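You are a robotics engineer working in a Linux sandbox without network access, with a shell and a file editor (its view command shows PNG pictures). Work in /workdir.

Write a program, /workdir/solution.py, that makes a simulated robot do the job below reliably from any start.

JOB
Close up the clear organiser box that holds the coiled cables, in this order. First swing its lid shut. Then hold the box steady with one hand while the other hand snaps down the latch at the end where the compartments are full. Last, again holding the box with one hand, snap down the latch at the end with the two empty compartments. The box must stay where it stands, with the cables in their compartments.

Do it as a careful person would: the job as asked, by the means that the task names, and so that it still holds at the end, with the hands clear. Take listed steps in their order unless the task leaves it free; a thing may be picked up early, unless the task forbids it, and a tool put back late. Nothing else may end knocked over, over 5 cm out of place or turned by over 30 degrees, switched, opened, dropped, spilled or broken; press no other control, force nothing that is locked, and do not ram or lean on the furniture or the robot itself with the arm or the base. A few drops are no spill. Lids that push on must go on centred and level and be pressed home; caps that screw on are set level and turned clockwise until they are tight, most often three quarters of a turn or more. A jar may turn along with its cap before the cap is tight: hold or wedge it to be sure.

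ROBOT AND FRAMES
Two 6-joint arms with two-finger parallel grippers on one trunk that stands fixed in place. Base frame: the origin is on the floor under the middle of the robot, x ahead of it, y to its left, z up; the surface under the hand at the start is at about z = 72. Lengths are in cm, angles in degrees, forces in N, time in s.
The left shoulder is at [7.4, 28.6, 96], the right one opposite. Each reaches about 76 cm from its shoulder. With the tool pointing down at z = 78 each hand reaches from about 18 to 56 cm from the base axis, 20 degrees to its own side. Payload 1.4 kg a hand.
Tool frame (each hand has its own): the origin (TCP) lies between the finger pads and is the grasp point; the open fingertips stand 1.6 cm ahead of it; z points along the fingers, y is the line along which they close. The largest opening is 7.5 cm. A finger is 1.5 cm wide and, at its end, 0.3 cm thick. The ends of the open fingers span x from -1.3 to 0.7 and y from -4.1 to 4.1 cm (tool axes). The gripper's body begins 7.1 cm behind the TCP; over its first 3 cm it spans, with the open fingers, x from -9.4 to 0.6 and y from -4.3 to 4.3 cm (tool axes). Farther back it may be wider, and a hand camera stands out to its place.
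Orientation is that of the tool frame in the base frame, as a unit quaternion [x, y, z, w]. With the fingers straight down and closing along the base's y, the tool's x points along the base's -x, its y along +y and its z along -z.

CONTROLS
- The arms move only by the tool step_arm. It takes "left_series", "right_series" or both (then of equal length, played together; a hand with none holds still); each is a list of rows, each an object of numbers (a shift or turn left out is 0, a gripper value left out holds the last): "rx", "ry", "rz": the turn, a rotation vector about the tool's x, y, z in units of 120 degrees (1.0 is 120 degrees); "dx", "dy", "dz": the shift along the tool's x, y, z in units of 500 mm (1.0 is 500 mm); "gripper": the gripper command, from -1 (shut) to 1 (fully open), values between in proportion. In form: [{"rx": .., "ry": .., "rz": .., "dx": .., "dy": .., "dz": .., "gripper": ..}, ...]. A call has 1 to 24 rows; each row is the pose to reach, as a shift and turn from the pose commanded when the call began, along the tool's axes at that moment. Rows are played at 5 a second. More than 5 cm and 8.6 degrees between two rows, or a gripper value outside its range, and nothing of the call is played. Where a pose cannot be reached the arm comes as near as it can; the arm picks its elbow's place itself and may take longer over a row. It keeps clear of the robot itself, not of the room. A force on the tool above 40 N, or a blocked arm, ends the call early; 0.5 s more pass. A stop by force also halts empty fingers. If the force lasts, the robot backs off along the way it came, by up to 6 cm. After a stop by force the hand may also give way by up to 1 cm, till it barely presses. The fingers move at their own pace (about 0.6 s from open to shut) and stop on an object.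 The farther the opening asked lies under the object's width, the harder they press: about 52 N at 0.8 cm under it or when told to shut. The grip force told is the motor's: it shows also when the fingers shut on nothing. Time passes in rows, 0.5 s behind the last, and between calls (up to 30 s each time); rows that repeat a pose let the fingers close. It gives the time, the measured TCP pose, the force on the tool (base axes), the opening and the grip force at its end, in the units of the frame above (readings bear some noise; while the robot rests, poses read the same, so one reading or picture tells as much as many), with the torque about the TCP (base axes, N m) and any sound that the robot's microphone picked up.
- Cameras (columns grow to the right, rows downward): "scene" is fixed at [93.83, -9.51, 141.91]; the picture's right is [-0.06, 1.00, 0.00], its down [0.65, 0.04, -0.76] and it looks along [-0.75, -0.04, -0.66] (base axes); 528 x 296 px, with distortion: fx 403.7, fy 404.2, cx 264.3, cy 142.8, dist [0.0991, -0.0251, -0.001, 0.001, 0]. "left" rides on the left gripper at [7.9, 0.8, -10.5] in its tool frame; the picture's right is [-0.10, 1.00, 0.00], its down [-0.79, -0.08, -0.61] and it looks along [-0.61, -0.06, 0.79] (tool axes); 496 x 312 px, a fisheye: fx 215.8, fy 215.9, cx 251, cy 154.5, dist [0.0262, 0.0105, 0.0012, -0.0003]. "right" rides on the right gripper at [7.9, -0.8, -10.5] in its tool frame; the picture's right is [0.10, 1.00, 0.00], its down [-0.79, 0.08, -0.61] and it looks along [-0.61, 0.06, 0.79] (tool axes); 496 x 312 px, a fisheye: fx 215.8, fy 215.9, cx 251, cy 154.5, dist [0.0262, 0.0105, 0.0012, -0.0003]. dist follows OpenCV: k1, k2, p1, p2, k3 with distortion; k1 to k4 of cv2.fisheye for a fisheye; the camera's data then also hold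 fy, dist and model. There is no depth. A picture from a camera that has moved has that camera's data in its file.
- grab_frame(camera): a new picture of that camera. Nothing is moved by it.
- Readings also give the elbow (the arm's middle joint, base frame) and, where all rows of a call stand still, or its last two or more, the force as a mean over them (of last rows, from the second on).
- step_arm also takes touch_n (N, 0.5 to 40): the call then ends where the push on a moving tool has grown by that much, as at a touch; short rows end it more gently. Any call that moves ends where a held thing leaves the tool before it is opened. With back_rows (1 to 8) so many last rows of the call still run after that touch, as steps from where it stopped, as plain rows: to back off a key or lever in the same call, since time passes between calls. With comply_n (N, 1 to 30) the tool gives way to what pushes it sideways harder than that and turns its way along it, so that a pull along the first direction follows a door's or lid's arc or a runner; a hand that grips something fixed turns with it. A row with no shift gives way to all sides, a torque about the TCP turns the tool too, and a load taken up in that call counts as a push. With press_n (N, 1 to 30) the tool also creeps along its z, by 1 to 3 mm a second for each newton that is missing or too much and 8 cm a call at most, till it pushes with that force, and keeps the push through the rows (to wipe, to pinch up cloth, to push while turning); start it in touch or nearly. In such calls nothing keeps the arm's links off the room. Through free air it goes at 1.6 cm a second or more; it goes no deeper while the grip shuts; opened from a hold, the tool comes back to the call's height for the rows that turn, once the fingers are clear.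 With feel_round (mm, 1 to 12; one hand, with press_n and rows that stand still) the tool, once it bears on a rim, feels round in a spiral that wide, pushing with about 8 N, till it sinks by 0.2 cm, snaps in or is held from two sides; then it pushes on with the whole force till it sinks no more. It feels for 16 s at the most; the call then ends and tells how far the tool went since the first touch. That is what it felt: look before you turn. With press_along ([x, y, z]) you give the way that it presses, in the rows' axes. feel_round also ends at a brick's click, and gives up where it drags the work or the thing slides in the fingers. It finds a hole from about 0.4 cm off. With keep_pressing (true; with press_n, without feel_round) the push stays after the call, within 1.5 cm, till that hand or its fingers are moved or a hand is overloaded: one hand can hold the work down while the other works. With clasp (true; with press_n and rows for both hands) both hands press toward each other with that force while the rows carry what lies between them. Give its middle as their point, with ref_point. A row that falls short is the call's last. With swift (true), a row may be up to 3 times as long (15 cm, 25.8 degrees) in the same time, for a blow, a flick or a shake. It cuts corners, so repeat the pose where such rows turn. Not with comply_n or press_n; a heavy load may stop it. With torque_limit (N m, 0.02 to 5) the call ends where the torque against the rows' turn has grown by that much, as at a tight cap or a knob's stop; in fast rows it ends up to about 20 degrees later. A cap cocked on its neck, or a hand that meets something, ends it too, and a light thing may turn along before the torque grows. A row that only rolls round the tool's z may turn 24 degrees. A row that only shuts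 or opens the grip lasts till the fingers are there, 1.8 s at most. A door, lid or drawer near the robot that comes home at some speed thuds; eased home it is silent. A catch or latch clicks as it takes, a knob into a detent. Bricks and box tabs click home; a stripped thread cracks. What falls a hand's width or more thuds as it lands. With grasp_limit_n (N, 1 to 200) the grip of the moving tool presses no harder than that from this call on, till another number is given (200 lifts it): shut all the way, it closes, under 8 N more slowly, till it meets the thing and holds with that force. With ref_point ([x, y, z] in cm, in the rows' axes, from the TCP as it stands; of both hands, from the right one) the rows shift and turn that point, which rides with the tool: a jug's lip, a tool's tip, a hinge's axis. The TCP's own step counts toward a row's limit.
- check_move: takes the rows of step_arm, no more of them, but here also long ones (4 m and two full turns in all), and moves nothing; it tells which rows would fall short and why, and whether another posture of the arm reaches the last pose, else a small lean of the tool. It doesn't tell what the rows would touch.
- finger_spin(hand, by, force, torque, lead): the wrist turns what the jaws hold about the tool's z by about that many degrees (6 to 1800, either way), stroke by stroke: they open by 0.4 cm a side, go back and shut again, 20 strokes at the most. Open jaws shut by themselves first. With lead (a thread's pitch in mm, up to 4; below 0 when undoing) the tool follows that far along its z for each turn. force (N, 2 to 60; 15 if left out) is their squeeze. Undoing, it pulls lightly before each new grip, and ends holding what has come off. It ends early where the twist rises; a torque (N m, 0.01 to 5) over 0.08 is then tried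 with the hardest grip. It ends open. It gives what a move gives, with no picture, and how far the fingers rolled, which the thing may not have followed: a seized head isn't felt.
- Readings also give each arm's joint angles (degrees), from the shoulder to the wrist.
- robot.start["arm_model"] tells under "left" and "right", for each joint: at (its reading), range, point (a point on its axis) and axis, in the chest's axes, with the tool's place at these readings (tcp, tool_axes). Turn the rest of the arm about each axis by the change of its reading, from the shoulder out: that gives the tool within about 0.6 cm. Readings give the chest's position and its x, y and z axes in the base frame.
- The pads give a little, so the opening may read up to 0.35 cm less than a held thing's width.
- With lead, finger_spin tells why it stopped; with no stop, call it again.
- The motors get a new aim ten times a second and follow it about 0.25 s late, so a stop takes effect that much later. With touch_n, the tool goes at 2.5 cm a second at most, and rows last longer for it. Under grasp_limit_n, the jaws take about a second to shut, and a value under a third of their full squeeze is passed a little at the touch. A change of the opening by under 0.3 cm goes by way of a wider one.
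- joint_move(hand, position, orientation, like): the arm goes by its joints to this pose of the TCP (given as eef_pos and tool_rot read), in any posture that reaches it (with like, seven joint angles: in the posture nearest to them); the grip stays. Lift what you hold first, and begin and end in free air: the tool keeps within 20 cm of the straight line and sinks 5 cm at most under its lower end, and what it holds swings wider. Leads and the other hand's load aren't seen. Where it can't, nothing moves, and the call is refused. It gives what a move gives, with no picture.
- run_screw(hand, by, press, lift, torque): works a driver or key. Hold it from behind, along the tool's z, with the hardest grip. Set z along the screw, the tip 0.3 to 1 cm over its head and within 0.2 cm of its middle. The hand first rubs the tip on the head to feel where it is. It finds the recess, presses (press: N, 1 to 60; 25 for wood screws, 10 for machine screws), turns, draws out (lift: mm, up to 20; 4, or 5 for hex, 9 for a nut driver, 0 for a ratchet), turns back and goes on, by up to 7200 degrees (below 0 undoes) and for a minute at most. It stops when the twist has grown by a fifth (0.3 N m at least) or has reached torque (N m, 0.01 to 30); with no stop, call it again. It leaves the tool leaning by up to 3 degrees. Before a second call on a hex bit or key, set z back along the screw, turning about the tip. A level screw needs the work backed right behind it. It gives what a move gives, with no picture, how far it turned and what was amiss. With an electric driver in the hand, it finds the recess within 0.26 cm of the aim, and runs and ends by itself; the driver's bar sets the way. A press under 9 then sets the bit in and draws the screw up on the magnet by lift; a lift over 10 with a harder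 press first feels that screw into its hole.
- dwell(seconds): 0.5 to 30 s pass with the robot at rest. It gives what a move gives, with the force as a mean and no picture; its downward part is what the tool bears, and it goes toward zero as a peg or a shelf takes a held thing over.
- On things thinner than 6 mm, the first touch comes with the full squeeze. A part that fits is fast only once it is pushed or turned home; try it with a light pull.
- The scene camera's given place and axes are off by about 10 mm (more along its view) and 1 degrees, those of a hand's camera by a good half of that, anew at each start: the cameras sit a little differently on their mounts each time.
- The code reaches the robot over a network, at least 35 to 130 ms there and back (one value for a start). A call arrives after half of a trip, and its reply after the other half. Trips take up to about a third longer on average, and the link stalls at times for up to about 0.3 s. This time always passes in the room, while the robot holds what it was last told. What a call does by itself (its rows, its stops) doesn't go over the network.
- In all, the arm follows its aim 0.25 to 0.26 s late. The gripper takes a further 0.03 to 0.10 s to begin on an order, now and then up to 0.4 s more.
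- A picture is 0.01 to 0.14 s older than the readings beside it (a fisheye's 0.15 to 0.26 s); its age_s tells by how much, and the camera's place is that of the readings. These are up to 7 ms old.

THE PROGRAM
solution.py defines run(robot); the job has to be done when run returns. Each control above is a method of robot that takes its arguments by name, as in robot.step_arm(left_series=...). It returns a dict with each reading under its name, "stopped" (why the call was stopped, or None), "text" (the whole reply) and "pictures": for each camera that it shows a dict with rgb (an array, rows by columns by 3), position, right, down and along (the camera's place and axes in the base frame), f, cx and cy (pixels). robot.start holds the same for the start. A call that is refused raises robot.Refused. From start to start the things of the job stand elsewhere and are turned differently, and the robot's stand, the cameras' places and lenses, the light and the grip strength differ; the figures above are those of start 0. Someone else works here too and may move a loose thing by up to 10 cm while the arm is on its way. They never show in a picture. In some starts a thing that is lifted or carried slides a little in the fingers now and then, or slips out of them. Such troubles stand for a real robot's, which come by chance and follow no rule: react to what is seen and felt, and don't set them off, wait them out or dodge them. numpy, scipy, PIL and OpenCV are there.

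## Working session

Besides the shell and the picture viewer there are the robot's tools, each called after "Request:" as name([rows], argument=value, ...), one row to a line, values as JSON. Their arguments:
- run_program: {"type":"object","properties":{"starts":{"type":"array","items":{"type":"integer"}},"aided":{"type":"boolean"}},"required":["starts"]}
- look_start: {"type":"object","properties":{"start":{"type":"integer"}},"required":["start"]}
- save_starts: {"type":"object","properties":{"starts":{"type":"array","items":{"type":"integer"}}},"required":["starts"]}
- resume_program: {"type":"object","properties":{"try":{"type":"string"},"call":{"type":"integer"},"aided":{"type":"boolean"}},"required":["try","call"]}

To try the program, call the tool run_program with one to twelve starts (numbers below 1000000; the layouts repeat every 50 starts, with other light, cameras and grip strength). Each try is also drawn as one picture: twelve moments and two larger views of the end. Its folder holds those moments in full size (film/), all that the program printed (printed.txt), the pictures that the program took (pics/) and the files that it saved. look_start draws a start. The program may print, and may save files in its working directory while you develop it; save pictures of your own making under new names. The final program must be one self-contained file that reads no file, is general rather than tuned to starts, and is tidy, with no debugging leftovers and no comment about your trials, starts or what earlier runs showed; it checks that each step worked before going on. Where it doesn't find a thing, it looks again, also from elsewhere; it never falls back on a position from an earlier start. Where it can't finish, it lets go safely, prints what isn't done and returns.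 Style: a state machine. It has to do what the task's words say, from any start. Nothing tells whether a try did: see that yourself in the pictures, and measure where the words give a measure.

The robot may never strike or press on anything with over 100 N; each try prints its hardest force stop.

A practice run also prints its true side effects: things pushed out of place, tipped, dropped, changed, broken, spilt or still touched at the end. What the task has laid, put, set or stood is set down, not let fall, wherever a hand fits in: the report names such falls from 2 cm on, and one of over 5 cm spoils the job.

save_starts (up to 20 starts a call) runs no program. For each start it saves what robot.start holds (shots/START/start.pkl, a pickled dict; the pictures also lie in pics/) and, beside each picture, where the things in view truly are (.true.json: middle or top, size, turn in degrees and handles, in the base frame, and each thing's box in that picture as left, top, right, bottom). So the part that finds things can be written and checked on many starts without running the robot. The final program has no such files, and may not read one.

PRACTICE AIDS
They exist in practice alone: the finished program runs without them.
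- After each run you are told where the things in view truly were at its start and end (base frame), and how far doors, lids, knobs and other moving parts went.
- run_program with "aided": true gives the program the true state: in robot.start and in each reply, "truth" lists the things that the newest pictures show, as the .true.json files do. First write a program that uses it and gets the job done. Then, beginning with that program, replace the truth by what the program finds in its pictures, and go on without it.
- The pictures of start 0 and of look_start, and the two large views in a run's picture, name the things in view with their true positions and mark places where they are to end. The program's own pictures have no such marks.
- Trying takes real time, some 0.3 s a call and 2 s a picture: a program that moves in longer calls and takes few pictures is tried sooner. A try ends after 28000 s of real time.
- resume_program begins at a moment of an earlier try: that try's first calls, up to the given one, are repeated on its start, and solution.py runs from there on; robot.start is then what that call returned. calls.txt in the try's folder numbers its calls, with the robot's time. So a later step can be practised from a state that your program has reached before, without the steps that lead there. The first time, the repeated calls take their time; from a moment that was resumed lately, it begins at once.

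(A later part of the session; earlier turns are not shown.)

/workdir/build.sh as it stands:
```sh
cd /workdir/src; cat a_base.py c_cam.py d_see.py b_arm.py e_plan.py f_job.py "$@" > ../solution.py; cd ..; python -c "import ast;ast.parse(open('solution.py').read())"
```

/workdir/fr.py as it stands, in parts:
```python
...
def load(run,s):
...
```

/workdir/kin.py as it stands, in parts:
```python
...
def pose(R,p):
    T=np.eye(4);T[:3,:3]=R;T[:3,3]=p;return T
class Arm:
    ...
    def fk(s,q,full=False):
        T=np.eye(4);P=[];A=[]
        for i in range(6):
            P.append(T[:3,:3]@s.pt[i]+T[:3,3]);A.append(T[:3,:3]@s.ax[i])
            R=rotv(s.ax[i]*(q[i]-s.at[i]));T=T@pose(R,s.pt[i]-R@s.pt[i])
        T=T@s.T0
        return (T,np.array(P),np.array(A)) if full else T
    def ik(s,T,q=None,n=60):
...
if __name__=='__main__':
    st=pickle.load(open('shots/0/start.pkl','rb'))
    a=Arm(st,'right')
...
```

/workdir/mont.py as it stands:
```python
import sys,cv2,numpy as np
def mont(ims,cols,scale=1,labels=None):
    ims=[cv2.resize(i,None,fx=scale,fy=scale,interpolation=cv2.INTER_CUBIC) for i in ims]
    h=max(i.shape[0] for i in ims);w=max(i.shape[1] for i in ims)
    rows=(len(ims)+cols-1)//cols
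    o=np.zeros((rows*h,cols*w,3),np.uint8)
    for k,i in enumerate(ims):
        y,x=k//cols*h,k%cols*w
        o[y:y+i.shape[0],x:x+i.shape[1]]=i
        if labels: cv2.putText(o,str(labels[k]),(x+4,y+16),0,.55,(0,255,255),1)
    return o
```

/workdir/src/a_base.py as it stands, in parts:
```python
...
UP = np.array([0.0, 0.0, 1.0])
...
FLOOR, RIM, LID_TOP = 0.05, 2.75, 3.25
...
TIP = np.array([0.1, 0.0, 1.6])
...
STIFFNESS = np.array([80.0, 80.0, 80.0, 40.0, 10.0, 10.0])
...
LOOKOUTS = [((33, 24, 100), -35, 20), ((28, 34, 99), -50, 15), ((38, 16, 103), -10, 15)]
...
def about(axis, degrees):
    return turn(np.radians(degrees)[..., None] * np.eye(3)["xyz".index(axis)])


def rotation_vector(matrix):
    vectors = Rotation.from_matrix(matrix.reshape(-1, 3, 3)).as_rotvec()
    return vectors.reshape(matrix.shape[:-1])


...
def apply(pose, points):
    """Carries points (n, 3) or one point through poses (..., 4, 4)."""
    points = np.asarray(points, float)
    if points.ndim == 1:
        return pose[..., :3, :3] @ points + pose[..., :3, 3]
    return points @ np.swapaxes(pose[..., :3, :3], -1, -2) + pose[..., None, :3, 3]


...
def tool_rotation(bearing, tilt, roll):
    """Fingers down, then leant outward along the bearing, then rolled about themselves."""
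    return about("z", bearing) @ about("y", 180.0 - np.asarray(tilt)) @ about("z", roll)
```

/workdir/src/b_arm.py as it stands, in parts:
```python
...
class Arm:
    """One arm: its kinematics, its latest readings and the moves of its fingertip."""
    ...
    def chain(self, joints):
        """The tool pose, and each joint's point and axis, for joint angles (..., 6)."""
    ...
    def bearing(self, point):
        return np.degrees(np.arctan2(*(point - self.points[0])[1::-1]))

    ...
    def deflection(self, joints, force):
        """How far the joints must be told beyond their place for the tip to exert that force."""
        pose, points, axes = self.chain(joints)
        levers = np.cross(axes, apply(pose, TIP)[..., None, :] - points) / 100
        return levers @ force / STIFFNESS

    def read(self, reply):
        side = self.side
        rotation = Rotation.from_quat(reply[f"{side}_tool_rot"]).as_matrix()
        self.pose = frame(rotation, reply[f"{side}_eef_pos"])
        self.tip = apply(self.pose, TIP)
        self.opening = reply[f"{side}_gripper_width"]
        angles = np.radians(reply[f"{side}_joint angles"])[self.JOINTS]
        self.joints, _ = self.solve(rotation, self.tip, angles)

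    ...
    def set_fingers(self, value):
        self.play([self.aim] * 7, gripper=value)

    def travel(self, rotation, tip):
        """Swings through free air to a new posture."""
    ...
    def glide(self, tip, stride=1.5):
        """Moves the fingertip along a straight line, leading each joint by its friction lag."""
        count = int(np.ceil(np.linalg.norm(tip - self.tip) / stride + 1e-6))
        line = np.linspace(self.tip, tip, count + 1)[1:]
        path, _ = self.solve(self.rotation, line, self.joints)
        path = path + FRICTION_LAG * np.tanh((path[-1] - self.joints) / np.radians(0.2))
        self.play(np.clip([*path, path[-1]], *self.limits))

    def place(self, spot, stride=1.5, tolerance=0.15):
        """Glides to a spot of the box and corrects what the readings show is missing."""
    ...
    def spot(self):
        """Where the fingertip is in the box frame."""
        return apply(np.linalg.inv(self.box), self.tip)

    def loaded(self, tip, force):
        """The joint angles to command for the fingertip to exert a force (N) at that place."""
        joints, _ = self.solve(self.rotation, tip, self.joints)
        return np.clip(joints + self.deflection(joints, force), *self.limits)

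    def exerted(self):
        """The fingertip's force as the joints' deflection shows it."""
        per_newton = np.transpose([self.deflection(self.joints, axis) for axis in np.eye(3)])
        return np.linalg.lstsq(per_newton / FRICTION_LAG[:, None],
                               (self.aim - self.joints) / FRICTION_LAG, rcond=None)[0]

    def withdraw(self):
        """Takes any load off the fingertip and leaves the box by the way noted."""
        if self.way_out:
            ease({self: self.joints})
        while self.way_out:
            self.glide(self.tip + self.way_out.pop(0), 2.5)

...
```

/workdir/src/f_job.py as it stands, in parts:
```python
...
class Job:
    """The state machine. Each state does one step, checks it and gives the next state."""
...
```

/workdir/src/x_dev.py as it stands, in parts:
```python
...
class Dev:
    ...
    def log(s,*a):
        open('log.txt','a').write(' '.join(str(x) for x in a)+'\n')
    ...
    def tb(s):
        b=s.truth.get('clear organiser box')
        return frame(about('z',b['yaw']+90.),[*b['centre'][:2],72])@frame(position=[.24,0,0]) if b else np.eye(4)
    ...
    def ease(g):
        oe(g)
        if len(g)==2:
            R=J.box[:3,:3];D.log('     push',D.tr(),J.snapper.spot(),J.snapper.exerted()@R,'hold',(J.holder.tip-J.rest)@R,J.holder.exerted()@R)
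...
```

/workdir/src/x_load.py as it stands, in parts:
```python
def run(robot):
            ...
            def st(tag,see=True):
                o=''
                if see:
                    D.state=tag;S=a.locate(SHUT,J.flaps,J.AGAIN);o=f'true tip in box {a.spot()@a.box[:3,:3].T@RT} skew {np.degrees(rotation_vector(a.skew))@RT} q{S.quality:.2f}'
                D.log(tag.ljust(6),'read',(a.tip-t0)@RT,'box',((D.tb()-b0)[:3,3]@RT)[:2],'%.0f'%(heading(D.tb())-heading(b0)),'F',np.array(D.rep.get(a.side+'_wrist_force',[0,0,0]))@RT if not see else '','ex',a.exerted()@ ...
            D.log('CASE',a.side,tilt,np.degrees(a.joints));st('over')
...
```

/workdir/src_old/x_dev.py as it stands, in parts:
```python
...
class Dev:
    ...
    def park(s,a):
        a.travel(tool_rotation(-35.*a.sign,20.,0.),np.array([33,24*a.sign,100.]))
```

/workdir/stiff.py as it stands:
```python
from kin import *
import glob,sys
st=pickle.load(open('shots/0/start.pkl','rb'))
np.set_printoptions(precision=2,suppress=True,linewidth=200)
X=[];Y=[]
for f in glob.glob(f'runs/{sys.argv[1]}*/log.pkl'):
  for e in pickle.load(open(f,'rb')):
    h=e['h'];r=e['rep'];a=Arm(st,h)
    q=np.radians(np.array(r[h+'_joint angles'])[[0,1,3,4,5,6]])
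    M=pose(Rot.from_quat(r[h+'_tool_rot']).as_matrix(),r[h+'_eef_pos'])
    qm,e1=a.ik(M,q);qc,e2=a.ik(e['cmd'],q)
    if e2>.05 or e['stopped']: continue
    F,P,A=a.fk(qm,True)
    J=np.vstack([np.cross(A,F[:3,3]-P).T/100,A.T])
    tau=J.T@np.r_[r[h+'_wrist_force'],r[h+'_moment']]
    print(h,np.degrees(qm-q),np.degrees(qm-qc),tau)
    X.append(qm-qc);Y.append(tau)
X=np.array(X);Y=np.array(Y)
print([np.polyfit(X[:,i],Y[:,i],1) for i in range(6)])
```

```bash
cd /workdir; cut -c1-230 runs/016_start0/log.txt | sed 's/  */ /g'
```

```text
 step_arm 42.5 None ['heard: thud']
CASE left 40.0 [ 51.46 58.7 71.35 10.13 92.42 -42.09]
over read [ 0. 0. -0.01] box [0. 0.] 0 F ex [ 2.01 0.74 -2.15] dq [-0. 0. 0. -0. -0. 0.] true tip in box [-0.3 -0.07 4.5 ] skew [-0.5 -0.29 1.68] q0.43
on read [-0.03 -0.16 -0.61] box [0. 0.] 0 F ex [ 2.14 0.53 -2.55] dq [ 0.1 0.5 0.7 -1.4 -0. 0.1] true tip in box [-0.32 -0.05 3.91] skew [-0.56 -0.08 1.54] q0.44
z2 read [ 0.02 -0.19 -0.63] box [0.14 0.01] 0 F ex [ 0.07 0.23 -2.34] dq [ 0.1 0.6 0.7 -1.6 -0.1 0.1] true tip in box [-0.35 -0.02 3.94] skew [-0.51 -0.06 1.56] q0.44
z4 read [ 0.09 -0.17 -0.72] box [0.21 0.08] 0 F ex [-1.51 0.05 -3.51] dq [ 0.1 0.6 1.1 -2.5 -0.1 0.1] true tip in box [-0.33 -0.03 3.9 ] skew [-0.5 -0.3 1.65] q0.51
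z6 read [ 0.17 -0.17 -0.8 ] box [0.28 0.01] 0 F ex [-3. -0.06 -4.62] dq [ 0.1 0.7 1.3 -3.1 -0.2 0.2] true tip in box [-0.33 -0.03 3.88] skew [-0.46 -0.38 1.76] q0.50
z9 read [ 0.15 -0.23 -0.91] box [0.28 0.01] 0 F ex [-3.21 -0.07 -7.5 ] dq [ 0.2 0.8 1.4 -3.3 -0.1 0.2] true tip in box [-0.33 -0.03 3.89] skew [-0.48 -0.37 1.68] q0.51
z12 read [ 0.19 -0.17 -0.97] box [0.42 0.02] 0 F ex [-3.95 -0.2 -9.96] dq [ 0.1 0.9 1.5 -3.6 -0.2 0.2] true tip in box [-0.34 -0.01 3.88] skew [-0.43 -0.39 1.78] q0.49
t1 read [ 0.54 -0.01 -1.03] box [0.77 0.11] 0 F [-6.72 -0.1 14. ] ex [-5.02 0.35 -9.47] dq [ 0. 1.5 0.6 -3.8 0.3 0.3] 
t2 read [ 0.6 0.09 -0.98] box [0.84 0.18] 0 F [-4.74 -1.49 13.5 ] ex [-5.64 1.14 -9.44] dq [ 0. 1.5 0.9 -4.4 0.5 0.3] 
t3 read [ 0.62 0.2 -0.96] box [0.84 0.18] 0 F [-3.78 -2.37 12.8 ] ex [-5.87 1.99 -9.26] dq [-0.1 1.5 0.8 -4.4 0.6 0.2] 
t4 read [ 0.79 0.57 -0.97] box [1.03 0.55] 1 F [-4.89 -2.99 11.5 ] ex [-5.9 2.37 -9.79] dq [-0.1 1.8 0.6 -4.9 1.6 0.2] 
t5 read [ 0.91 1.49 -0.94] box [1.14 1.4 ] 1 F [-0.39 -3.7 11.7 ] ex [-8.94 2.05 -7.34] dq [-0.9 1.9 0.6 -5.3 2. 0.2] 
relax read [ 1.51 1.29 -0.98] box [1.77 1.5 ] 1 F ex [ -3.91 -0.41 -10.68] dq [-1.4 3.2 -2.6 -3. -0.5 -0.6] true tip in box [-0.39 0.11 3.92] skew [-0.22 -1.12 2.44] q0.46
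r1 read [ 2.2 1.23 -0.99] box [2.41 1.46] 1 F [-5.23 -0.1 11.6 ] ex [-6.09 -0.63 -9.89] dq [-1.4 4.8 -5.8 -1.5 -0.5 -0.6] 
r2 read [ 2.2 1.23 -1. ] box [2.41 1.46] 1 F [-3.06 0.35 12.3 ] ex [-7.17 -0.64 -9.85] dq [-1.4 4.9 -5.8 -1.6 -0.5 -0.6] 
r3 read [ 2.19 1.24 -1.01] box [2.41 1.46] 1 F [-0.12 -0.57 12.2 ] ex [-8.28 -0.66 -9.79] dq [-1.4 4.9 -5.7 -1.6 -0.5 -0.6] 
r4 read [ 2.16 1.23 -1.07] box [2.41 1.46] 1 F [-6.09 0.14 12.9 ] ex [-9.51 -0.65 -9.46] dq [-1.4 4.9 -5.7 -1.5 -0.7 -0.5] 
 step_arm 100.7 stopped in row 2 (left hand): the arm was blocked (hand on something outside); the commanded pose is now the measured one []
!! the left arm was stopped: stopped in row 2 (left hand): the arm was blocked (hand on something outside); the commanded pose is now the measured one
CASE right 10.0 [ 22.52 49.44 79.39 41.27 90.89 -40.36]
over read [-0.01 0.01 -0.01] box [0. 0.] 0 F ex [-0.04 -0.31 -1.41] dq [ 0. -0. 0. -0. 0. 0.] true tip in box [-0.07 -0.02 4.82] skew [ 1.44 -0.54 -3.6 ] q0.46
on read [-0.07 -0.02 -1.06] box [0. 0.] 0 F ex [-0.25 -0.22 -1.58] dq [-0.1 0.7 1.4 -2.4 -0.2 0.2] true tip in box [-0.13 -0.03 3.78] skew [ 1.61 -0.52 -3.64] q0.47
z2 read [-0.08 -0.02 -1.05] box [0. 0.] 0 F ex [-0.35 0.01 -1.44] dq [-0.1 0.7 1.2 -2.2 -0.1 0.2] true tip in box [-0.13 -0.03 3.78] skew [ 1.61 -0.4 -3.7 ] q0.48
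z4 read [-0.1 -0. -1.11] box [0. 0.] 0 F ex [-0.54 -0.02 -3.03] dq [-0.1 0.8 1.3 -2.3 -0.3 0.2] true tip in box [-0.13 -0.03 3.77] skew [ 1.69 -0.34 -3.68] q0.48
z6 read [-0.09 0.03 -1.16] box [0. 0.] 0 F ex [-0.59 -0.02 -4.95] dq [-0.1 0.8 1.3 -2.3 -0.3 0.2] true tip in box [-0.13 -0.03 3.77] skew [ 1.73 -0.34 -3.64] q0.48
z9 read [-0.13 0.03 -1.25] box [0. 0.] 0 F ex [-0.92 -0.01 -7.31] dq [-0.1 0.9 1.4 -2.5 -0.4 0.2] true tip in box [-0.13 -0.03 3.77] skew [ 1.82 -0.27 -3.64] q0.48
z12 read [-0.16 0.13 -1.3 ] box [0. 0.] 0 F ex [ -0.98 -0.06 -10.36] dq [ 0. 0.9 1.6 -2.6 -0.4 0.2] true tip in box [-0.13 -0.03 3.76] skew [ 1.84 -0.23 -3.59] q0.47
t1 read [-0.16 0.22 -1.31] box [0. 0.] 0 F [ 2.39 -1.39 10.4 ] ex [ -0.34 0.85 -11.51] dq [ 0.1 0.9 1.6 -2.6 -0.3 0.3] 
t2 read [-0.18 0.27 -1.31] box [0. 0.] 0 F [-3. -2.19 11.4 ] ex [ -0.33 1.78 -11.58] dq [ 0.2 1. 1.4 -2.4 -0.4 0.2] 
t3 read [-0.15 0.32 -1.31] box [0. 0.] 0 F [ 0.68 -3.15 11.7 ] ex [ -0.41 2.73 -11.61] dq [ 0.2 0.9 1.5 -2.6 -0.4 0.3] 
t4 read [-0.15 0.36 -1.31] box [0. 0.] 0 F [ 0.4 -3.69 12.1 ] ex [ -0.32 3.69 -11.76] dq [ 0.3 0.9 1.5 -2.6 -0.4 0.3] 
t5 read [-0.15 0.43 -1.32] box [0.03 0.1 ] 0 F [ 2. -5.25 12. ] ex [ -0.46 4.6 -11.62] dq [ 0.3 0.9 1.6 -2.7 -0.6 0.4] 
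t6 read [-0.2 1.08 -1.33] box [-0.07 0.76] 0 F [-2.25 -4.11 12.1 ] ex [ -0.28 4.79 -12.36] dq [ 0.8 0.8 1.7 -2.7 -1.3 0.5] 
t7 read [-0.25 1.52 -1.32] box [-0.05 1.17] 0 F [-1.95 -4.84 12. ] ex [ 0.08 5.11 -12.59] dq [ 0.9 0.9 1.4 -2.4 -2.3 0.6] 
t8 read [-0.26 1.73 -1.29] box [-0.11 1.3 ] 0 F [ 1.27 -4.6 12.6 ] ex [ 0.17 5.85 -12.9 ] dq [ 1.1 0.8 1.5 -2.5 -2.5 0.8] 
t9 read [-0.33 2.96 -1.27] box [-0.13 2.56] 0 F [-0.22 -4.34 12.9 ] ex [ 0.21 5.2 -13.14] dq [ 1.7 0.8 1.2 -2.1 -4.8 0.9] 
relax read [-0.34 2.8 -1.32] box [-0.13 2.56] 0 F ex [ -1.69 0.2 -10.05] dq [ 3.5 1.1 1.2 -2.5 0.6 3.2] true tip in box [0.67 1.35 3.71] skew [ 2.54 -0.13 -3.32] q0.31
r1 read [-0.34 2.8 -1.33] box [-0.13 2.56] 0 F [ 3. 0.52 12.4 ] ex [ -2.11 0.03 -11.04] dq [ 3.5 1.1 1.2 -2.5 0.6 3.2] 
r2 read [-0.38 2.79 -1.35] box [-0.23 2.59] 0 F [-0.09 -0.29 13.4 ] ex [ -2.87 0.07 -11.25] dq [ 3.5 1.1 1.4 -2.6 0.7 3.4] 
r3 read [-0.36 2.77 -1.36] box [-0.23 2.59] 0 F [ 2.8 0.89 13.2 ] ex [ -4.03 0.09 -11. ] dq [ 3.5 1. 1.5 -2.8 0.7 3.4] 
r4 read [-0.44 2.79 -1.39] box [-0.23 2.59] 0 F [ 1.49 -0.58 13.8 ] ex [ -4.78 0.1 -11.32] dq [ 3.6 1. 1.6 -2.8 0.8 3.5] 
r5 read [-0.51 2.78 -1.41] box [-0.23 2.59] 0 F [-0.39 0.44 14.1 ] ex [ -5.73 0.09 -11.15] dq [ 3.6 1. 1.7 -2.7 0.7 3.5] 
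r6 read [-0.52 2.78 -1.42] box [-0.23 2.59] 0 F [ 2.41 -0.66 15.8 ] ex [ -6.78 0.1 -11.05] dq [ 3.5 1. 1.7 -2.8 0.7 3.5] 
r7 read [-0.54 2.82 -1.43] box [-0.23 2.59] 0 F [ 3.1 -0.15 15.7 ] ex [ -7.18 0.06 -11.68] dq [ 3.6 0.9 1.9 -3. 0.9 4. ] 
r8 read [-0.59 2.8 -1.44] box [-0.23 2.59] 0 F [ 1.05 -0.33 17. ] ex [ -7.99 0.11 -11.91] dq [ 3.7 0.9 2. -2.9 1. 4. ] 
r9 read [-0.63 2.74 -1.46] box [-0.23 2.59] 0 F [ 4.24 0.12 16.1 ] ex [ -9.34 0.18 -11.29] dq [ 3.6 0.7 2.3 -3.3 1. 4. ] 
r10 read [-0.66 2.8 -1.47] box [-0.23 2.59] 0 F [ 3.62 -1.15 16.4 ] ex [ -9.69 0.08 -11.93] dq [ 3.6 0.9 2. -2.8 0.9 4.1] 
relax read [-0.4 2.66 -1.33] box [-0.23 2.59] 0 F ex [ -0.02 0.19 -12.36] dq [ 3.5 0.6 2.2 -3.5 1. 4. ] true tip in box [-0.12 0.04 3.72] skew [ 2.4 -0.24 -3.47] q0.48
CASE right 25.0 [ 26.18 38.17 103.54 13.57 92.24 -40.21]
over read [-0. -0. -0.01] box [0. 0.] 0 F ex [-0.05 -0.21 -0.6 ] dq [-0. 0. -0. 0. 0. 0.1] true tip in box [-0.12 -0.12 4.58] skew [ 2.71 -1.31 -2.99] q0.46
on read [-0.07 -0.03 -0.75] box [0. 0.] 0 F ex [ 1.44 -0.38 -3.05] dq [ 0. 0.8 0.9 -1.9 0.1 -0. ] true tip in box [-0.19 -0.13 3.87] skew [ 2.59 -1.57 -2.94] q0.46
z2 read [-0.07 -0.05 -0.76] box [0. 0.] 0 F ex [ 0.17 -0.01 -2.18] dq [-0.1 0.8 0.7 -1.7 -0. -0.1] true tip in box [-0.18 -0.13 3.85] skew [ 2.67 -1.61 -2.94] q0.46
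z4 read [-0.12 -0.01 -0.81] box [0. 0.] 0 F ex [ 0.17 -0.04 -4.21] dq [-0. 0.8 0.9 -1.8 -0. 0. ] true tip in box [-0.17 -0.13 3.84] skew [ 2.8 -1.67 -2.92] q0.46
z6 read [-0.11 0.01 -0.88] box [0. 0.] 0 F ex [-0.2 -0.04 -5.65] dq [-0. 0.9 0.8 -1.9 -0.1 0. ] true tip in box [-0.17 -0.12 3.82] skew [ 2.9 -1.69 -2.9 ] q0.47
z9 read [-0.13 -0.01 -0.94] box [0. 0.] 0 F ex [-0.4 0.02 -8.28] dq [-0.1 1. 0.9 -2. -0.1 0. ] true tip in box [-0.17 -0.13 3.82] skew [ 2.93 -1.73 -2.98] q0.46
z12 read [-0.17 0.06 -1.03] box [0. 0.] 0 F ex [ -0.45 -0.01 -11.28] dq [ 0. 1.1 1. -2.2 -0.1 0.1] true tip in box [-0.17 -0.13 3.82] skew [ 3.02 -1.73 -2.94] q0.47
t1 read [-0.16 0.18 -1.06] box [0. 0.] 0 F [-2.03 -1.69 13.4 ] ex [ -0.01 0.83 -11.95] dq [ 0.2 1.1 1. -2.2 -0.2 0.1] 
t2 read [-0.14 0.23 -1.08] box [0. 0.] 0 F [-4.57 -1.04 14.4 ] ex [ -0.56 1.83 -11.55] dq [ 0.2 1. 1.4 -2.8 -0.2 0.2] 
t3 read [-0.12 0.28 -1.03] box [0. 0.] 0 F [-1.6 -1.96 12.8 ] ex [ -0.6 2.74 -11.62] dq [ 0.2 1. 1.3 -2.7 -0.3 0.1] 
t4 read [-0.1 0.36 -1.05] box [0. 0.] 0 F [-2.54 -3.85 13.4 ] ex [ -0.4 3.65 -11.95] dq [ 0.3 1. 1.4 -2.9 -0.3 0.3] 
t5 read [-0.12 0.4 -1.03] box [ 0.09 -0.04] 0 F [-1.13 -4.38 13.7 ] ex [ -0.43 4.57 -11.95] dq [ 0.3 0.9 1.4 -2.8 -0.4 0.3] 
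t6 read [ 0.01 0.62 -1.03] box [0.16 0.15] 0 F [-0.37 -3.5 12. ] ex [ -1.27 5.29 -11.19] dq [ 0.4 1. 1.4 -3.1 -0.9 0.3] 
t7 read [ 0.35 1.8 -0.97] box [0.54 1.41] 1 F [-1.74 -3.72 13. ] ex [ -2.58 4.62 -10.46] dq [ 1. 0.9 1.4 -4. -2.9 0.7] 
relax read [ 0.37 1.64 -1.03] box [0.54 1.41] 1 F ex [ -2.27 0.4 -10.27] dq [ 2.4 1.9 -0.2 -2.5 1.4 2.1] true tip in box [-0.17 -0.08 3.8 ] skew [ 3.13 -1.48 -2.73] q0.46
r1 read [ 0.4 1.54 -1.06] box [0.63 1.37] 1 F [-2.78 -0.55 14.5 ] ex [ -2. 0.26 -11.49] dq [ 2.2 2.1 -0.6 -2.1 1.3 2. ] 
r2 read [ 0.41 1.57 -1.07] box [0.63 1.37] 1 F [-0.22 0.83 15.5 ] ex [ -3.03 0.24 -11.51] dq [ 2.3 2.1 -0.4 -2.3 1.4 2.1] 
r3 read [ 0.4 1.55 -1.09] box [0.63 1.37] 1 F [ 0.13 0.06 14.6 ] ex [ -3.56 0.24 -11.75] dq [ 2.2 2.2 -0.6 -2.1 1.4 2.3] 
r4 read [ 0.35 1.43 -1.12] box [0.63 1.37] 1 F [-3.07 -0.76 14.7 ] ex [ -4.84 0.41 -11.32] dq [ 2.1 2.1 -0.2 -2.5 1.5 2.4] 
r5 read [ 0.34 1.54 -1.13] box [0.63 1.37] 1 F [-0.36 0.46 16.4 ] ex [ -5.99 0.3 -11.54] dq [ 2.3 2. -0.1 -2.7 1.5 2.4] 
r6 read [ 0.32 1.49 -1.16] box [0.63 1.37] 1 F [-0.51 0.62 15.8 ] ex [ -7.01 0.37 -11.3 ] dq [ 2.2 2. -0. -2.8 1.5 2.5] 
r7 read [ 0.27 1.58 -1.18] box [0.63 1.37] 1 F [ 0.61 -0.66 16.9 ] ex [ -8.26 0.29 -11.4 ] dq [ 2.3 1.9 0.3 -3.1 1.6 2.4] 
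r8 read [ 0.2 1.49 -1.21] box [0.63 1.37] 1 F [-1.02 -0.15 16.8 ] ex [ -9.29 0.42 -11.25] dq [ 2.3 1.9 0.5 -3.3 1.7 2.5] 
r9 read [ 0.16 1.52 -1.24] box [0.63 1.37] 1 F [-0.9 -0.41 16.8 ] ex [-10.26 0.39 -11.32] dq [ 2.3 1.9 0.6 -3.4 1.7 2.6] 
r10 read [ 0.16 1.5 -1.25] box [0.63 1.37] 1 F [ 0.89 0.09 17.6 ] ex [-11.68 0.42 -10.74] dq [ 2.3 1.8 0.8 -3.6 1.6 2.6] 
relax read [ 0.45 1.38 -1.03] box [0.63 1.37] 1 F ex [ 0.26 0.22 -13.36] dq [ 2.2 1.9 0.2 -3.3 1.9 2.6] true tip in box [-0.18 -0.12 3.83] skew [ 3.04 -1.49 -2.89] q0.46
CASE left 55.0 [ 48.57 53.57 93.33 -21.86 93.8 -42.5 ]
over read [0. 0. 0.01] box [0. 0.] 0 F ex [ 6.25 0.85 -3.19] dq [ 0. -0. 0. 0. -0. -0.] true tip in box [0.12 0.06 4.87] skew [-1.02 -0.69 1.34] q0.33
on read [ 0.17 -0.12 -0.82] box [0. 0.] 0 F ex [ 5.38 0.69 -3.13] dq [-0.1 1.5 -0.5 -1.1 -0.6 -0.1] true tip in box [0.23 0.1 4.05] skew [-1. -1.03 1.13] q0.31
z2 read [ 0.11 -0.13 -0.9 ] box [0. 0.] 0 F ex [ 0.82 0.26 -2.19] dq [-0.1 1.5 -0.5 -1. -0.7 -0. ] true tip in box [0.2 0.17 4. ] skew [-0.91 -1.08 1.06] q0.31
z4 read [ 0.16 -0.17 -1. ] box [0. 0.] 0 F ex [-0.87 0.12 -4.05] dq [-0. 1.7 -0. -2.3 -0.6 -0. ] true tip in box [0.3 0.18 3.99] skew [-0.86 -1.21 0.95] q0.31
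z6 read [ 0.18 -0.21 -1.03] box [0. 0.] 0 F ex [-1.67 0.11 -5.86] dq [-0. 1.8 0.2 -2.9 -0.7 0. ] true tip in box [0.31 0.21 3.97] skew [-0.94 -1.24 0.94] q0.31
z9 read [ 0.33 -0.27 -1.13] box [0. 0.] 0 F ex [-5.13 -0.12 -7.81] dq [-0. 2.2 0.5 -4.6 -0.9 0. ] true tip in box [0.48 0.21 3.95] skew [-0.95 -1.18 0.9 ] q0.31
z12 read [ 0.41 -0.28 -1.25] box [0. 0.] 0 F ex [ -8.36 -0.34 -10.29] dq [-0.1 2.7 1.2 -6.9 -1.1 0.1] true tip in box [0.61 0.19 3.92] skew [-1.08 -1.19 1.22] q0.33
t1 read [ 0.87 -0.11 -1.25] box [0. 0.] 0 F [-2.48 -0.19 10.2 ] ex [ -9.43 0.07 -10.07] dq [-0.1 3.5 -0.1 -6.8 -0.5 0.2] 
t2 read [ 0.99 0.23 -1.25] box [0. 0.] 0 F [-2.77 -0.75 9.7 ] ex [ -8.03 0.57 -10.94] dq [-0.2 3.8 -0.6 -6.7 0.5 0.3] 
 step_arm 242.2 stopped in row 2 (left hand): the arm was blocked (hand on something outside); the commanded pose is now the measured one []
!! the left arm was stopped: stopped in row 2 (left hand): the arm was blocked (hand on something outside); the commanded pose is now the measured one
```

```bash
cd /workdir; cat > t13.py <<'EOF'
from vlib import *
import re
exec(open('src/b_arm.py').read())
st=pickle.load(open('shots/1/start.pkl','rb'));a=Arm(types.SimpleNamespace(start=st),'left')
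num=lambda s:np.array(list(map(float,s.split())))
for l in open('runs/014_start1/printed.txt'):
    b=re.findall(r'\[([^\]]*)\]',l)
    if l.startswith('CASE'):
        q0=np.radians(num(b[0]));P,pts,ax=a.chain(q0);tip=apply(P,TIP);print(l[:14],'L',np.linalg.norm(pts-tip,axis=1));rot=P[:3,:3];a.rotation=rot
    elif re.match(r'\d+ \[',l):
        f=int(l.split()[0]);e=np.radians(num(b[0]));F=num(b[1])
        aim=q0+a.deflection(q0,-f*UP);q=aim-e
        if f%8==2:print(f,'K e',(STIFFNESS*e)[1:5],'J^T F',(a.deflection(q,-F)*STIFFNESS)[1:5],'model',(a.deflection(q0,-f*UP)*STIFFNESS)[1:5],'dq',np.degrees(q-q0)[1:5])
EOF
python t13.py; python stiff.py 003 2>&1 | tail -5; ls runs/*/log.pkl
```

```text
CASE 45 0 0 1  L [48.56 48.13 51.16 26.03 20.09 15.38]
10 K e [ 3.98  1.79  2.69 -0.  ] J^T F [ 4.72  2.31  1.39 -0.02] model [4.42 3.01 1.65 0.  ] dq [ 0.32  0.88 -1.48  0.02]
18 K e [7.11 2.85 5.24 0.01] J^T F [ 7.44  3.59  2.24 -0.12] model [7.96 5.42 2.97 0.  ] dq [ 0.61  1.84 -3.24 -0.03]
26 K e [ 9.75  3.95  7.78 -0.  ] J^T F [ 9.86  4.61  3.   -0.14] model [11.49  7.83  4.29  0.  ] dq [ 1.25  2.78 -4.99  0.02]
CASE 45 0 0 2  L [50.38 49.89 51.23 26.03 20.09 15.38]
10 K e [4.45 1.91 2.36 0.  ] J^T F [ 4.76  2.19  1.22 -0.11] model [4.61 3.1  1.63 0.  ] dq [ 0.11  0.85 -1.05 -0.01]
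18 K e [7.61 3.2  4.95 0.05] J^T F [7.4  3.54 2.03 0.01] model [8.3  5.59 2.93 0.  ] dq [ 0.49  1.71 -2.89 -0.25]
26 K e [10.36  4.54  7.84  0.03] J^T F [10.63  5.19  3.09 -0.05] model [11.99  8.07  4.24  0.  ] dq [ 1.16  2.53 -5.16 -0.16]
CASE 45 0 0 6  L [52.2  51.66 51.25 26.03 20.09 15.38]
10 K e [ 4.76  1.93  2.17 -0.01] J^T F [4.85 2.13 1.1  0.12] model [ 4.8   3.2   1.62 -0.  ] dq [ 0.03  0.91 -0.78  0.04]
18 K e [8.04 3.23 4.98 0.01] J^T F [8.71 4.54 2.42 0.06] model [ 8.64  5.76  2.92 -0.  ] dq [ 0.43  1.82 -2.94 -0.09]
26 K e [10.46  4.75  8.64  0.01] J^T F [10.55  5.05  2.9   0.05] model [12.49  8.32  4.22 -0.  ] dq [ 1.45  2.56 -6.32 -0.1 ]
CASE 35 0 -35  L [53.56 53.03 48.72 25.93 19.94 15.38]
10 K e [5.15 2.02 0.77 0.33] J^T F [ 4.59  1.68 -0.02  0.45] model [4.91 3.02 0.93 0.38] dq [-0.17  0.71  0.24  0.28]
18 K e [8.57 4.57 1.48 0.63] J^T F [8.65 4.34 0.87 0.93] model [8.84 5.43 1.68 0.68] dq [0.19 0.62 0.29 0.31]
26 K e [12.13  6.52  2.46  0.93] J^T F [12.2   6.23  1.32  1.01] model [12.76  7.84  2.43  0.98] dq [ 0.45  0.95 -0.04  0.31]
CASE 35 0 -35  L [54.42 53.87 48.44 25.93 19.94 15.38]
10 K e [5.22 2.25 0.54 0.35] J^T F [5.43 2.45 0.3  0.55] model [5.   3.05 0.92 0.38] dq [-0.16  0.57  0.55  0.15]
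18 K e [8.8  4.5  1.49 0.64] J^T F [8.85 4.04 0.53 0.85] model [9.   5.49 1.66 0.68] dq [0.14 0.71 0.24 0.23]
26 K e [12.64  5.68  2.74  0.93] J^T F [12.72  6.8   1.57  0.85] model [13.    7.92  2.39  0.99] dq [ 0.26  1.6  -0.49  0.35]
CASE 20 0 0 2  L [54.62 54.09 44.45 26.03 20.09 15.38]
10 K e [4.87 2.56 0.64 0.02] J^T F [ 5.93  4.24  1.48 -0.01] model [5.03 2.82 0.45 0.  ] dq [ 0.11  0.19 -0.27 -0.12]
18 K e [8.42 4.93 1.03 0.03] J^T F [9.55 5.69 1.21 0.11] model [9.05 5.07 0.81 0.01] dq [ 0.45  0.1  -0.3  -0.12]
26 K e [12.51  5.81  1.96  0.03] J^T F [12.17  6.    0.29 -0.03] model [13.07  7.33  1.18  0.01] dq [ 0.4   1.09 -1.12 -0.15]
CASE 20 0 0 1  L [54.76 54.22 44.36 26.03 20.09 15.38]
10 K e [4.79 2.64 0.58 0.03] J^T F [5.72 3.8  1.13 0.06] model [5.04 2.82 0.45 0.  ] dq [ 0.18  0.13 -0.18 -0.15]
18 K e [8.34 5.1  0.93 0.03] J^T F [ 9.94  6.35  1.71 -0.06] model [9.08 5.08 0.81 0.  ] dq [ 0.53 -0.01 -0.17 -0.18]
26 K e [11.99  6.74  1.45  0.03] J^T F [12.99  7.48  1.38 -0.15] model [13.11  7.34  1.17  0.  ] dq [ 0.8   0.43 -0.4  -0.15]
Traceback (most recent call last):
  File "/workdir/stiff.py", line 19, in <module>
    print([np.polyfit(X[:,i],Y[:,i],1) for i in range(6)])
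                      ~^^^^^
IndexError: too many indices for array: array is 1-dimensional, but 2 were indexed
runs/006_start0/log.pkl
runs/007_start4/log.pkl
runs/008_start4/log.pkl
runs/009_start4/log.pkl
runs/010_start1/log.pkl
runs/010_start12/log.pkl
```

```bash
cd /workdir; cat > t14.py <<'EOF'
from kin import *
import glob,sys,cv2
st=pickle.load(open('shots/0/start.pkl','rb'))
np.set_printoptions(precision=2,suppress=True,linewidth=200)
X=[];Y=[];G=[]
for f in sorted(glob.glob(f'runs/*/log.pkl')):
  for e in pickle.load(open(f,'rb')):
    if 'cmd' not in e or 'h' not in e:continue
    h=e['h'];r=e['rep'];a=Arm(st,h)
    q=np.radians(np.array(r[h+'_joint angles'])[[0,1,3,4,5,6]])
    M=pose(Rot.from_quat(r[h+'_tool_rot']).as_matrix(),r[h+'_eef_pos'])
    qm,e1=a.ik(M,q);qc,e2=a.ik(e['cmd'],q)
    if e2>.05 or e['stopped']: continue
    F,P,A=a.fk(qm,True)
    J=np.vstack([np.cross(A,F[:3,3]-P).T/100,A.T])
    tau=J.T@np.r_[r[h+'_wrist_force'],r[h+'_moment']]
    X.append(qm-qc);Y.append(tau);G.append(f[5:8])
X=np.array(X);Y=np.array(Y);G=np.array(G)
for g in sorted(set(G)):print(g,(G==g).sum(),[np.polyfit(X[G==g,i],Y[G==g,i],1).round(2).tolist() for i in range(6)])
im=np.full((600,1200,3),255,np.uint8)
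for i in range(6):
    ox,oy=200+400*(i%3),150+300*(i//3);sx=190/np.abs(X[:,i]).max();sy=140/np.abs(Y[:,i]).max()
    cv2.line(im,(ox-190,oy),(ox+190,oy),(0,0,0));cv2.line(im,(ox,oy-140),(ox,oy+140),(0,0,0))
    cv2.putText(im,'j%d %.1fdeg %.2fNm'%(i+1,np.degrees(np.abs(X[:,i]).max()),np.abs(Y[:,i]).max()),(ox-190,oy-120),0,.5,(0,0,0))
    for x,y in zip(X[:,i],Y[:,i]):cv2.circle(im,(int(ox+x*sx),int(oy-y*sy)),2,(0,0,255),-1)
cv2.imwrite('v/a.png',im)
EOF
python t14.py
```

```text
006 18 [[14.11, 0.08], [10.41, -0.09], [95.28, -0.03], [21.12, -0.02], [6.94, 0.02], [-0.37, -0.01]]
007 28 [[-1.08, -0.04], [0.3, 0.05], [-1.24, -0.01], [-0.87, 0.43], [0.75, 0.12], [0.02, -0.03]]
008 31 [[67.7, -0.05], [78.26, 0.11], [74.43, 0.12], [-1.94, 0.21], [9.49, -0.01], [13.51, -0.03]]
009 19 [[-28.33, 0.02], [56.84, -0.58], [35.0, -0.51], [10.77, -0.08], [-3.08, -0.0], [1.18, 0.01]]
010 182 [[55.05, 0.0], [-5.67, 0.0], [109.63, -0.03], [-34.63, 0.02], [-11.93, -0.02], [4.38, -0.01]]
```

View /workdir/v/a.png

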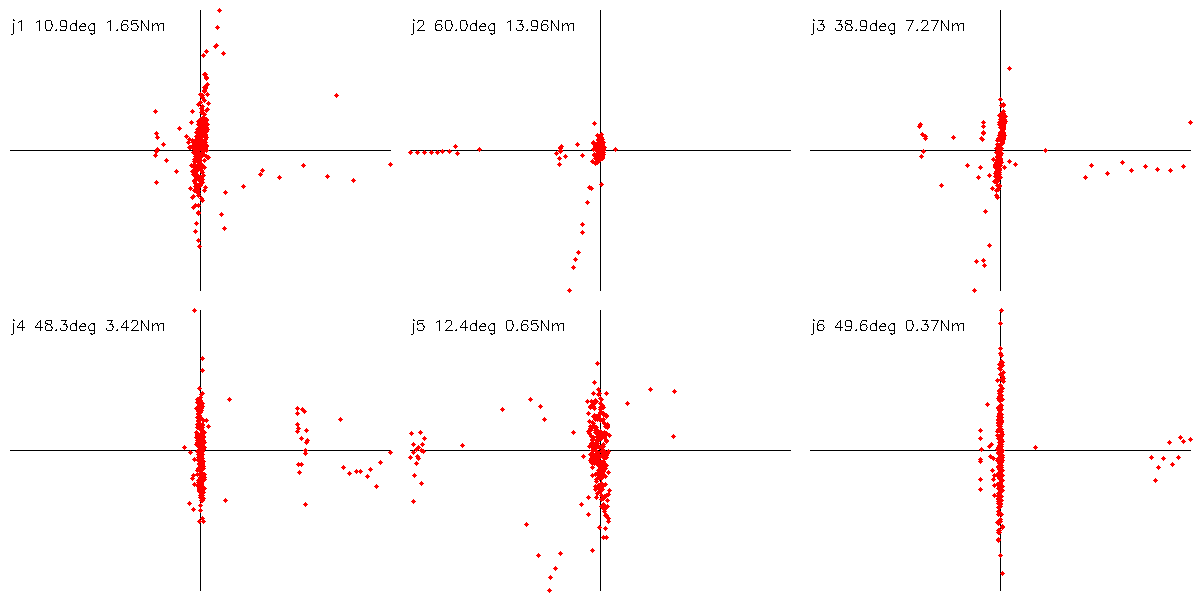

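```bash
cd /workdir; cat > src/x_load.py <<'EOF'

def run(robot):
    D=Dev(robot);J=D.job=Job(D);L,R=J.arms
    for a in J.arms:a.park(LOOKOUTS[0]);a.set_fingers(-1)
    D.grab_frame(camera='scene');rec=[]
    for a,tilt,K in((R,45.,10),(R,45.,14),(R,30.,10),(R,55.,10),(L,45.,10),(L,10.,10)):
        STIFFNESS[3]=K
        a.box=J.box=D.tb();hold=np.array([0,0,LID_TOP]);b=a.bearing(J.box[:3,3])
        try:
            a.travel(tool_rotation(b,tilt,0.),apply(a.box,hold+6*UP))
            a.way_out=[6*UP];a.place(hold+2*UP,tolerance=.3)
            RT=about('z',b);b0=D.tb();D.log('CASE',a.side,tilt,K,np.degrees(a.joints))
            for z in np.arange(1.5,-2,-.4):
                a.glide(apply(a.box,hold+z*UP),.6)
                if a.spot()[2]-LID_TOP-z>.4:break
            rest=a.tip;j0=a.joints
            for f in np.arange(2,21,2):
                ease({a:a.loaded(rest,-f*UP)});P=a.chain(a.aim)[0];F=np.array(D.rep[a.side+'_wrist_force'])
                rec.append((a.side,a.joints,a.aim,F,D.rep[a.side+'_moment']))
                D.log(f,'read',(a.tip-rest)@RT,'box',((D.tb()-b0)[:3,3]@RT)[:2],'F',(F@RT).round(1),'ex',(a.exerted()@RT).round(1),'dq',np.degrees(a.joints-j0).round(1)[1:4],'lag %.1f %.0f'%(np.linalg.norm(P[:3,3]-a.pose[:3,3]),np.degrees(np.linalg.norm(rotation_vector(P[:3,:3].T@a.pose[:3,:3])))))
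        except Setback as e:D.log('!!',D.rep[a.side+'_wrist_force'])
        a.withdraw();a.park(LOOKOUTS[0])
    pickle.dump(rec,open('rec.pkl','wb'))
EOF
sh build.sh x_dev.py x_load.py
```

```text
(no output)
```

Request:
run_program(starts=[1], aided=true)

```text
start 1: the program ran to its end; ended at 99 s after 84 calls; force stops 0; side effects: none; picture: runs/017_start1/film.png
truly, at the start (base frame, cm): organiser box lid middle [53.5, 14.5, 81.3], turned to 81.0 degrees (shut 0.0, open 200.0); clear organiser box middle [47.4, 16.2, 73.3], turned -105.0 degrees; left organiser box latch middle [53.5, 20.3, 88.5], turned to 88.0 degrees (shut 0.0, open 110.0); right organiser box latch middle [50.7, 9.5, 88.5], turned to 88.0 degrees (shut 0.0, open 110.0); coiled ivory cable small plug middle [41.9, 16.7, 73.6], turned 160.0 degrees; front left coiled white cable wide plug middle [44.7, 23.9, 73.4], turned 15.0 degrees; red cable middle [65.5, -41.0, 72.2]; coiled ivory cable middle [44.4, 17.1, 72.8]; right bench drawer middle [28.0, -20.7, 59.3], slid to 0.0 (shut 0.0, open 36.0); front left coiled white cable middle [46.4, 23.1, 72.7]; front left coiled white cable small plug middle [48.2, 24.8, 73.4], turned 18.0 degrees; coiled ivory cable wide plug middle [45.9, 16.3, 73.4], turned -165.0 degrees; back left coiled white cable small plug middle [50.9, 23.4, 73.5], turned 121.0 degrees; back middle coiled white cable wide plug middle [49.2, 15.2, 73.4], turned 25.0 degrees; back left coiled white cable wide plug middle [52.2, 20.3, 74.1], turned 117.0 degrees; back middle coiled white cable small plug middle [52.2, 16.9, 73.7], turned 26.0 degrees
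truly, at the end (base frame, cm): organiser box lid middle [47.9, 16.1, 75.3], turned to -0.0 degrees (shut 0.0, open 200.0); clear organiser box middle [47.8, 16.1, 73.3], turned -104.0 degrees; coiled ivory cable small plug middle [42.3, 16.6, 73.5], turned 161.0 degrees; front left coiled white cable wide plug middle [45.1, 23.8, 73.3], turned 20.0 degrees; front left coiled white cable middle [46.6, 23.2, 72.7]; coiled ivory cable middle [44.8, 17.0, 72.7]; coiled ivory cable wide plug middle [46.3, 16.4, 73.4], turned -163.0 degrees; front left coiled white cable small plug middle [49.2, 24.4, 73.4], turned -6.0 degrees; back left coiled white cable small plug middle [51.3, 23.6, 73.4], turned 118.0 degrees; back middle coiled white cable wide plug middle [49.6, 15.2, 73.4], turned 28.0 degrees; back left coiled white cable wide plug middle [52.7, 20.4, 73.5], turned 123.0 degrees; back left coiled white cable middle [52.8, 22.0, 72.7]; back middle coiled white cable middle [51.2, 15.0, 72.7]; back middle coiled white cable small plug middle [53.0, 16.8, 73.3], turned 16.0 degrees; right bench drawer middle [28.0, -20.7, 59.3], slid to 0.0 (shut 0.0, open 36.0)
truly, parts that move: organiser box lid turns from 0 (shut) to 200 (open) degrees: 81 at the start, -0 to 81 on the way, -0 at the end; left organiser box latch turns from 0 (shut) to 110 (open) degrees: 88 at the start, 87.9 to 88 on the way, 87.9 at the end; right organiser box latch turns from 0 (shut) to 110 (open) degrees: 88 at the start, 87.9 to 88 on the way, 87.9 at the end; right bench drawer slides from 0 (shut) to 360 (open) mm: 0 at the start, 0 to 0 on the way, 0 at the end
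```

```bash
cd /workdir; cut -c1-170 runs/017_start1/log.txt | sed 's/  */ /g'
```

```text
 step_arm 3.4 None ['heard: thud']
CASE right 45.0 10 [47.95 58.61 71.55 5.04 90.01 0.09]
2 read [-0.16 0.04 -0.01] box [0. 0.] F [-3.4 0.7 1.4] ex [ 0.1 -0.1 -2.2] dq [-0. -0.4 1. ] lag 1.9 3
4 read [-0.21 0.03 -0.09] box [0. 0.] F [ 3. -0.7 3.7] ex [-0.3 -0.1 -3.8] dq [-0. -0.1 0.8] lag 3.8 6
6 read [-0.26 0.03 -0.18] box [0. 0.] F [0.9 0.2 5.8] ex [-0. -0.1 -5.9] dq [ 0.1 -0.3 1.1] lag 5.7 9
8 read [-0.32 0.09 -0.27] box [0. 0.] F [-1.3 0.3 7.6] ex [-0. -0.1 -7.8] dq [ 0.2 -0.4 1.3] lag 7.5 12
10 read [-0.39 0.09 -0.37] box [0. 0.] F [0.2 0.5 8.5] ex [ 0.4 -0.1 -10. ] dq [ 0.3 -0.7 1.8] lag 9.4 15
 step_arm 20.8 stopped in row 3 (right hand): the arm was blocked (hand on something outside); the commanded pose is now the measured one []
!! [1.3, 0.6, 0.8]
CASE right 45.0 14 [48.11 58.69 71.34 5.03 90.3 0.12]
2 read [-0.06 0.05 -0.03] box [0. 0.] F [-4.3 -0.3 2.2] ex [-0.9 -0.2 -1.5] dq [ 0. -0.1 0.3] lag 1.8 3
4 read [-0.1 0.08 -0.13] box [0. 0.] F [-5.8 0.2 3.5] ex [-0.8 -0.1 -3.4] dq [ 0.1 -0.2 0.5] lag 3.5 5
6 read [-0.14 0.09 -0.19] box [0. 0.] F [-4.8 0.7 5.1] ex [-0.1 -0.1 -5.7] dq [ 0.3 -0.5 0.9] lag 5.2 8
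8 read [-0.17 0.21 -0.25] box [0. 0.] F [ 1.2 -0.6 7.2] ex [-0.4 -0.2 -7.5] dq [ 0.3 -0.4 0.8] lag 6.9 10
10 read [-0.19 0.28 -0.36] box [0. 0.] F [-0.3 -0.1 10.9] ex [-0.7 -0.2 -9.2] dq [ 0.4 -0.5 0.8] lag 8.6 13
12 read [-0.27 0.32 -0.44] box [0. 0.] F [-5.4 -0.8 12.7] ex [ -0.5 -0.3 -11.2] dq [ 0.5 -0.4 1. ] lag 10.2 15
14 read [-0.32 0.26 -0.54] box [0. 0.] F [-0.4 -0.1 15.1] ex [ -0.7 -0.3 -13. ] dq [ 0.5 -0.4 1. ] lag 11.8 18
 step_arm 37.9 stopped in row 2 (right hand): the arm was blocked (hand on something outside); the commanded pose is now the measured one []
!! [0.3, -0.4, 0.8]
!! [-1.7, -0.5, -1.3]
CASE right 55.0 10 [ 47.88 55.29 85.82 -16.18 89.78 -0.05]
2 read [-0.05 0.09 -0. ] box [0. 0.] F [-1.9 0.9 2.1] ex [-0.1 -0.1 -2.1] dq [-0. -0.4 1. ] lag 2.2 4
4 read [-0.11 0.08 -0.13] box [0. 0.] F [-1.4 0.4 3.4] ex [-0. -0.1 -3.9] dq [ 0.1 -0.6 1.3] lag 4.3 7
6 read [-0.17 0.14 -0.21] box [0. 0.] F [0.3 0.6 5.6] ex [ 0.2 -0.2 -6. ] dq [ 0.1 -0.6 1.6] lag 6.4 10
8 read [-0.24 0.19 -0.3 ] box [0. 0.] F [1.8 0.7 7.4] ex [ 0.1 -0.2 -7.9] dq [ 0.1 -0.5 1.6] lag 8.5 14
 step_arm 53.8 stopped in row 3 (right hand): the arm was blocked (hand on something outside); the commanded pose is now the measured one []
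!! [0.6, -0.7, -0.1]
CASE left 45.0 10 [ 18.23 28.35 129.92 -22.78 89.98 -0.04]
2 read [-0.03 0.01 -0.01] box [0.32 0. ] F [-1.3 0.5 1.7] ex [-0.2 -0. -2. ] dq [-0.1 -0.9 1.8] lag 1.5 3
4 read [-0.09 0.03 -0.07] box [0.32 0. ] F [-1.1 0.6 1.5] ex [ 0.1 0. -4. ] dq [-0. -1.1 2.3] lag 2.9 5
6 read [-0.17 -0.04 -0.15] box [0.32 0. ] F [-0.6 -0.4 4.2] ex [ 0.2 0. -5.9] dq [ 0. -1.1 2.6] lag 4.3 8
8 read [-0.22 -0.03 -0.22] box [0.32 0. ] F [0.6 0.6 6.4] ex [ 0.1 0.1 -7.6] dq [ 0.1 -1.2 2.8] lag 5.7 10
10 read [-0.31 -0.08 -0.34] box [0.32 0. ] F [1.3 0.9 8.7] ex [-0.1 0.1 -9.2] dq [ 0.2 -1.2 3. ] lag 7.1 13
12 read [-0.4 0. -0.45] box [0.32 0. ] F [ 1.5 -0.2 11. ] ex [ -0.6 0.1 -10.7] dq [ 0.3 -1.1 2.9] lag 8.4 15
14 read [-0.46 -0.06 -0.54] box [ 0.22 -0.03] F [ 0.6 -0.6 10.3] ex [ -0.4 0.1 -12.5] dq [ 0.4 -1.3 3.4] lag 9.8 18
16 read [-0.55 -0.07 -0.61] box [ 0.22 -0.03] F [ 2. 0.4 13.3] ex [ -0.6 0.1 -14.4] dq [ 0.4 -1.1 3.3] lag 11.1 20
 step_arm 74.3 stopped in row 3 (left hand): the arm was blocked (hand on something outside); the commanded pose is now the measured one []
!! [0.1, 0.3, 2.2]
CASE left 10.0 10 [18.32 47.17 81.74 41.18 89.85 -0.04]
2 read [-0.02 0.05 0.05] box [0. 0.] F [-2.6 0.6 2.8] ex [ 0. -0. -2.2] dq [ 0. -0.1 0.2] lag 0.7 1
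4 read [-0.03 0.07 -0. ] box [0. 0.] F [-0.1 0.4 2.9] ex [-0. -0. -3.9] dq [ 0.1 -0.1 0.2] lag 1.4 2
6 read [-0.02 0.02 -0.05] box [0. 0.] F [3.1 0.4 5.6] ex [-0.1 -0. -5.7] dq [ 0.1 -0.1 0.1] lag 2.0 3
8 read [-0.06 0.01 -0.11] box [0. 0.] F [ 1.8 -0. 7.5] ex [-0.2 -0. -7.4] dq [ 0.1 0.1 -0.1] lag 2.6 4
10 read [-0.07 -0.02 -0.16] box [0. 0.] F [ 3. -0.3 9.5] ex [-0.1 0. -9.3] dq [ 0.2 -0. 0. ] lag 3.3 5
12 read [-0.08 0.08 -0.19] box [0. 0.] F [-0.6 -0.3 10.7] ex [ -0.2 0. -11.2] dq [ 0.3 0. -0. ] lag 4.0 5
14 read [-0.11 0.06 -0.26] box [0. 0.] F [-2.6 -0.8 12. ] ex [ -0.2 -0. -13. ] dq [ 0.4 -0. 0. ] lag 4.6 6
16 read [-0.09 0.03 -0.3 ] box [0. 0.] F [ 3.8 0.1 14.7] ex [ -0.2 0. -14.9] dq [ 0.5 -0.1 -0. ] lag 5.2 7
18 read [-0.11 0. -0.35] box [0. 0.] F [ 3.3 -0.4 15.7] ex [ -0.4 0. -16.4] dq [ 0.3 0.3 -0.4] lag 5.9 8
20 read [-0.14 0.01 -0.39] box [0. 0.] F [ 4.1 0.4 17. ] ex [ -0.5 0. -18.2] dq [ 0.3 0.4 -0.5] lag 6.5 9
```

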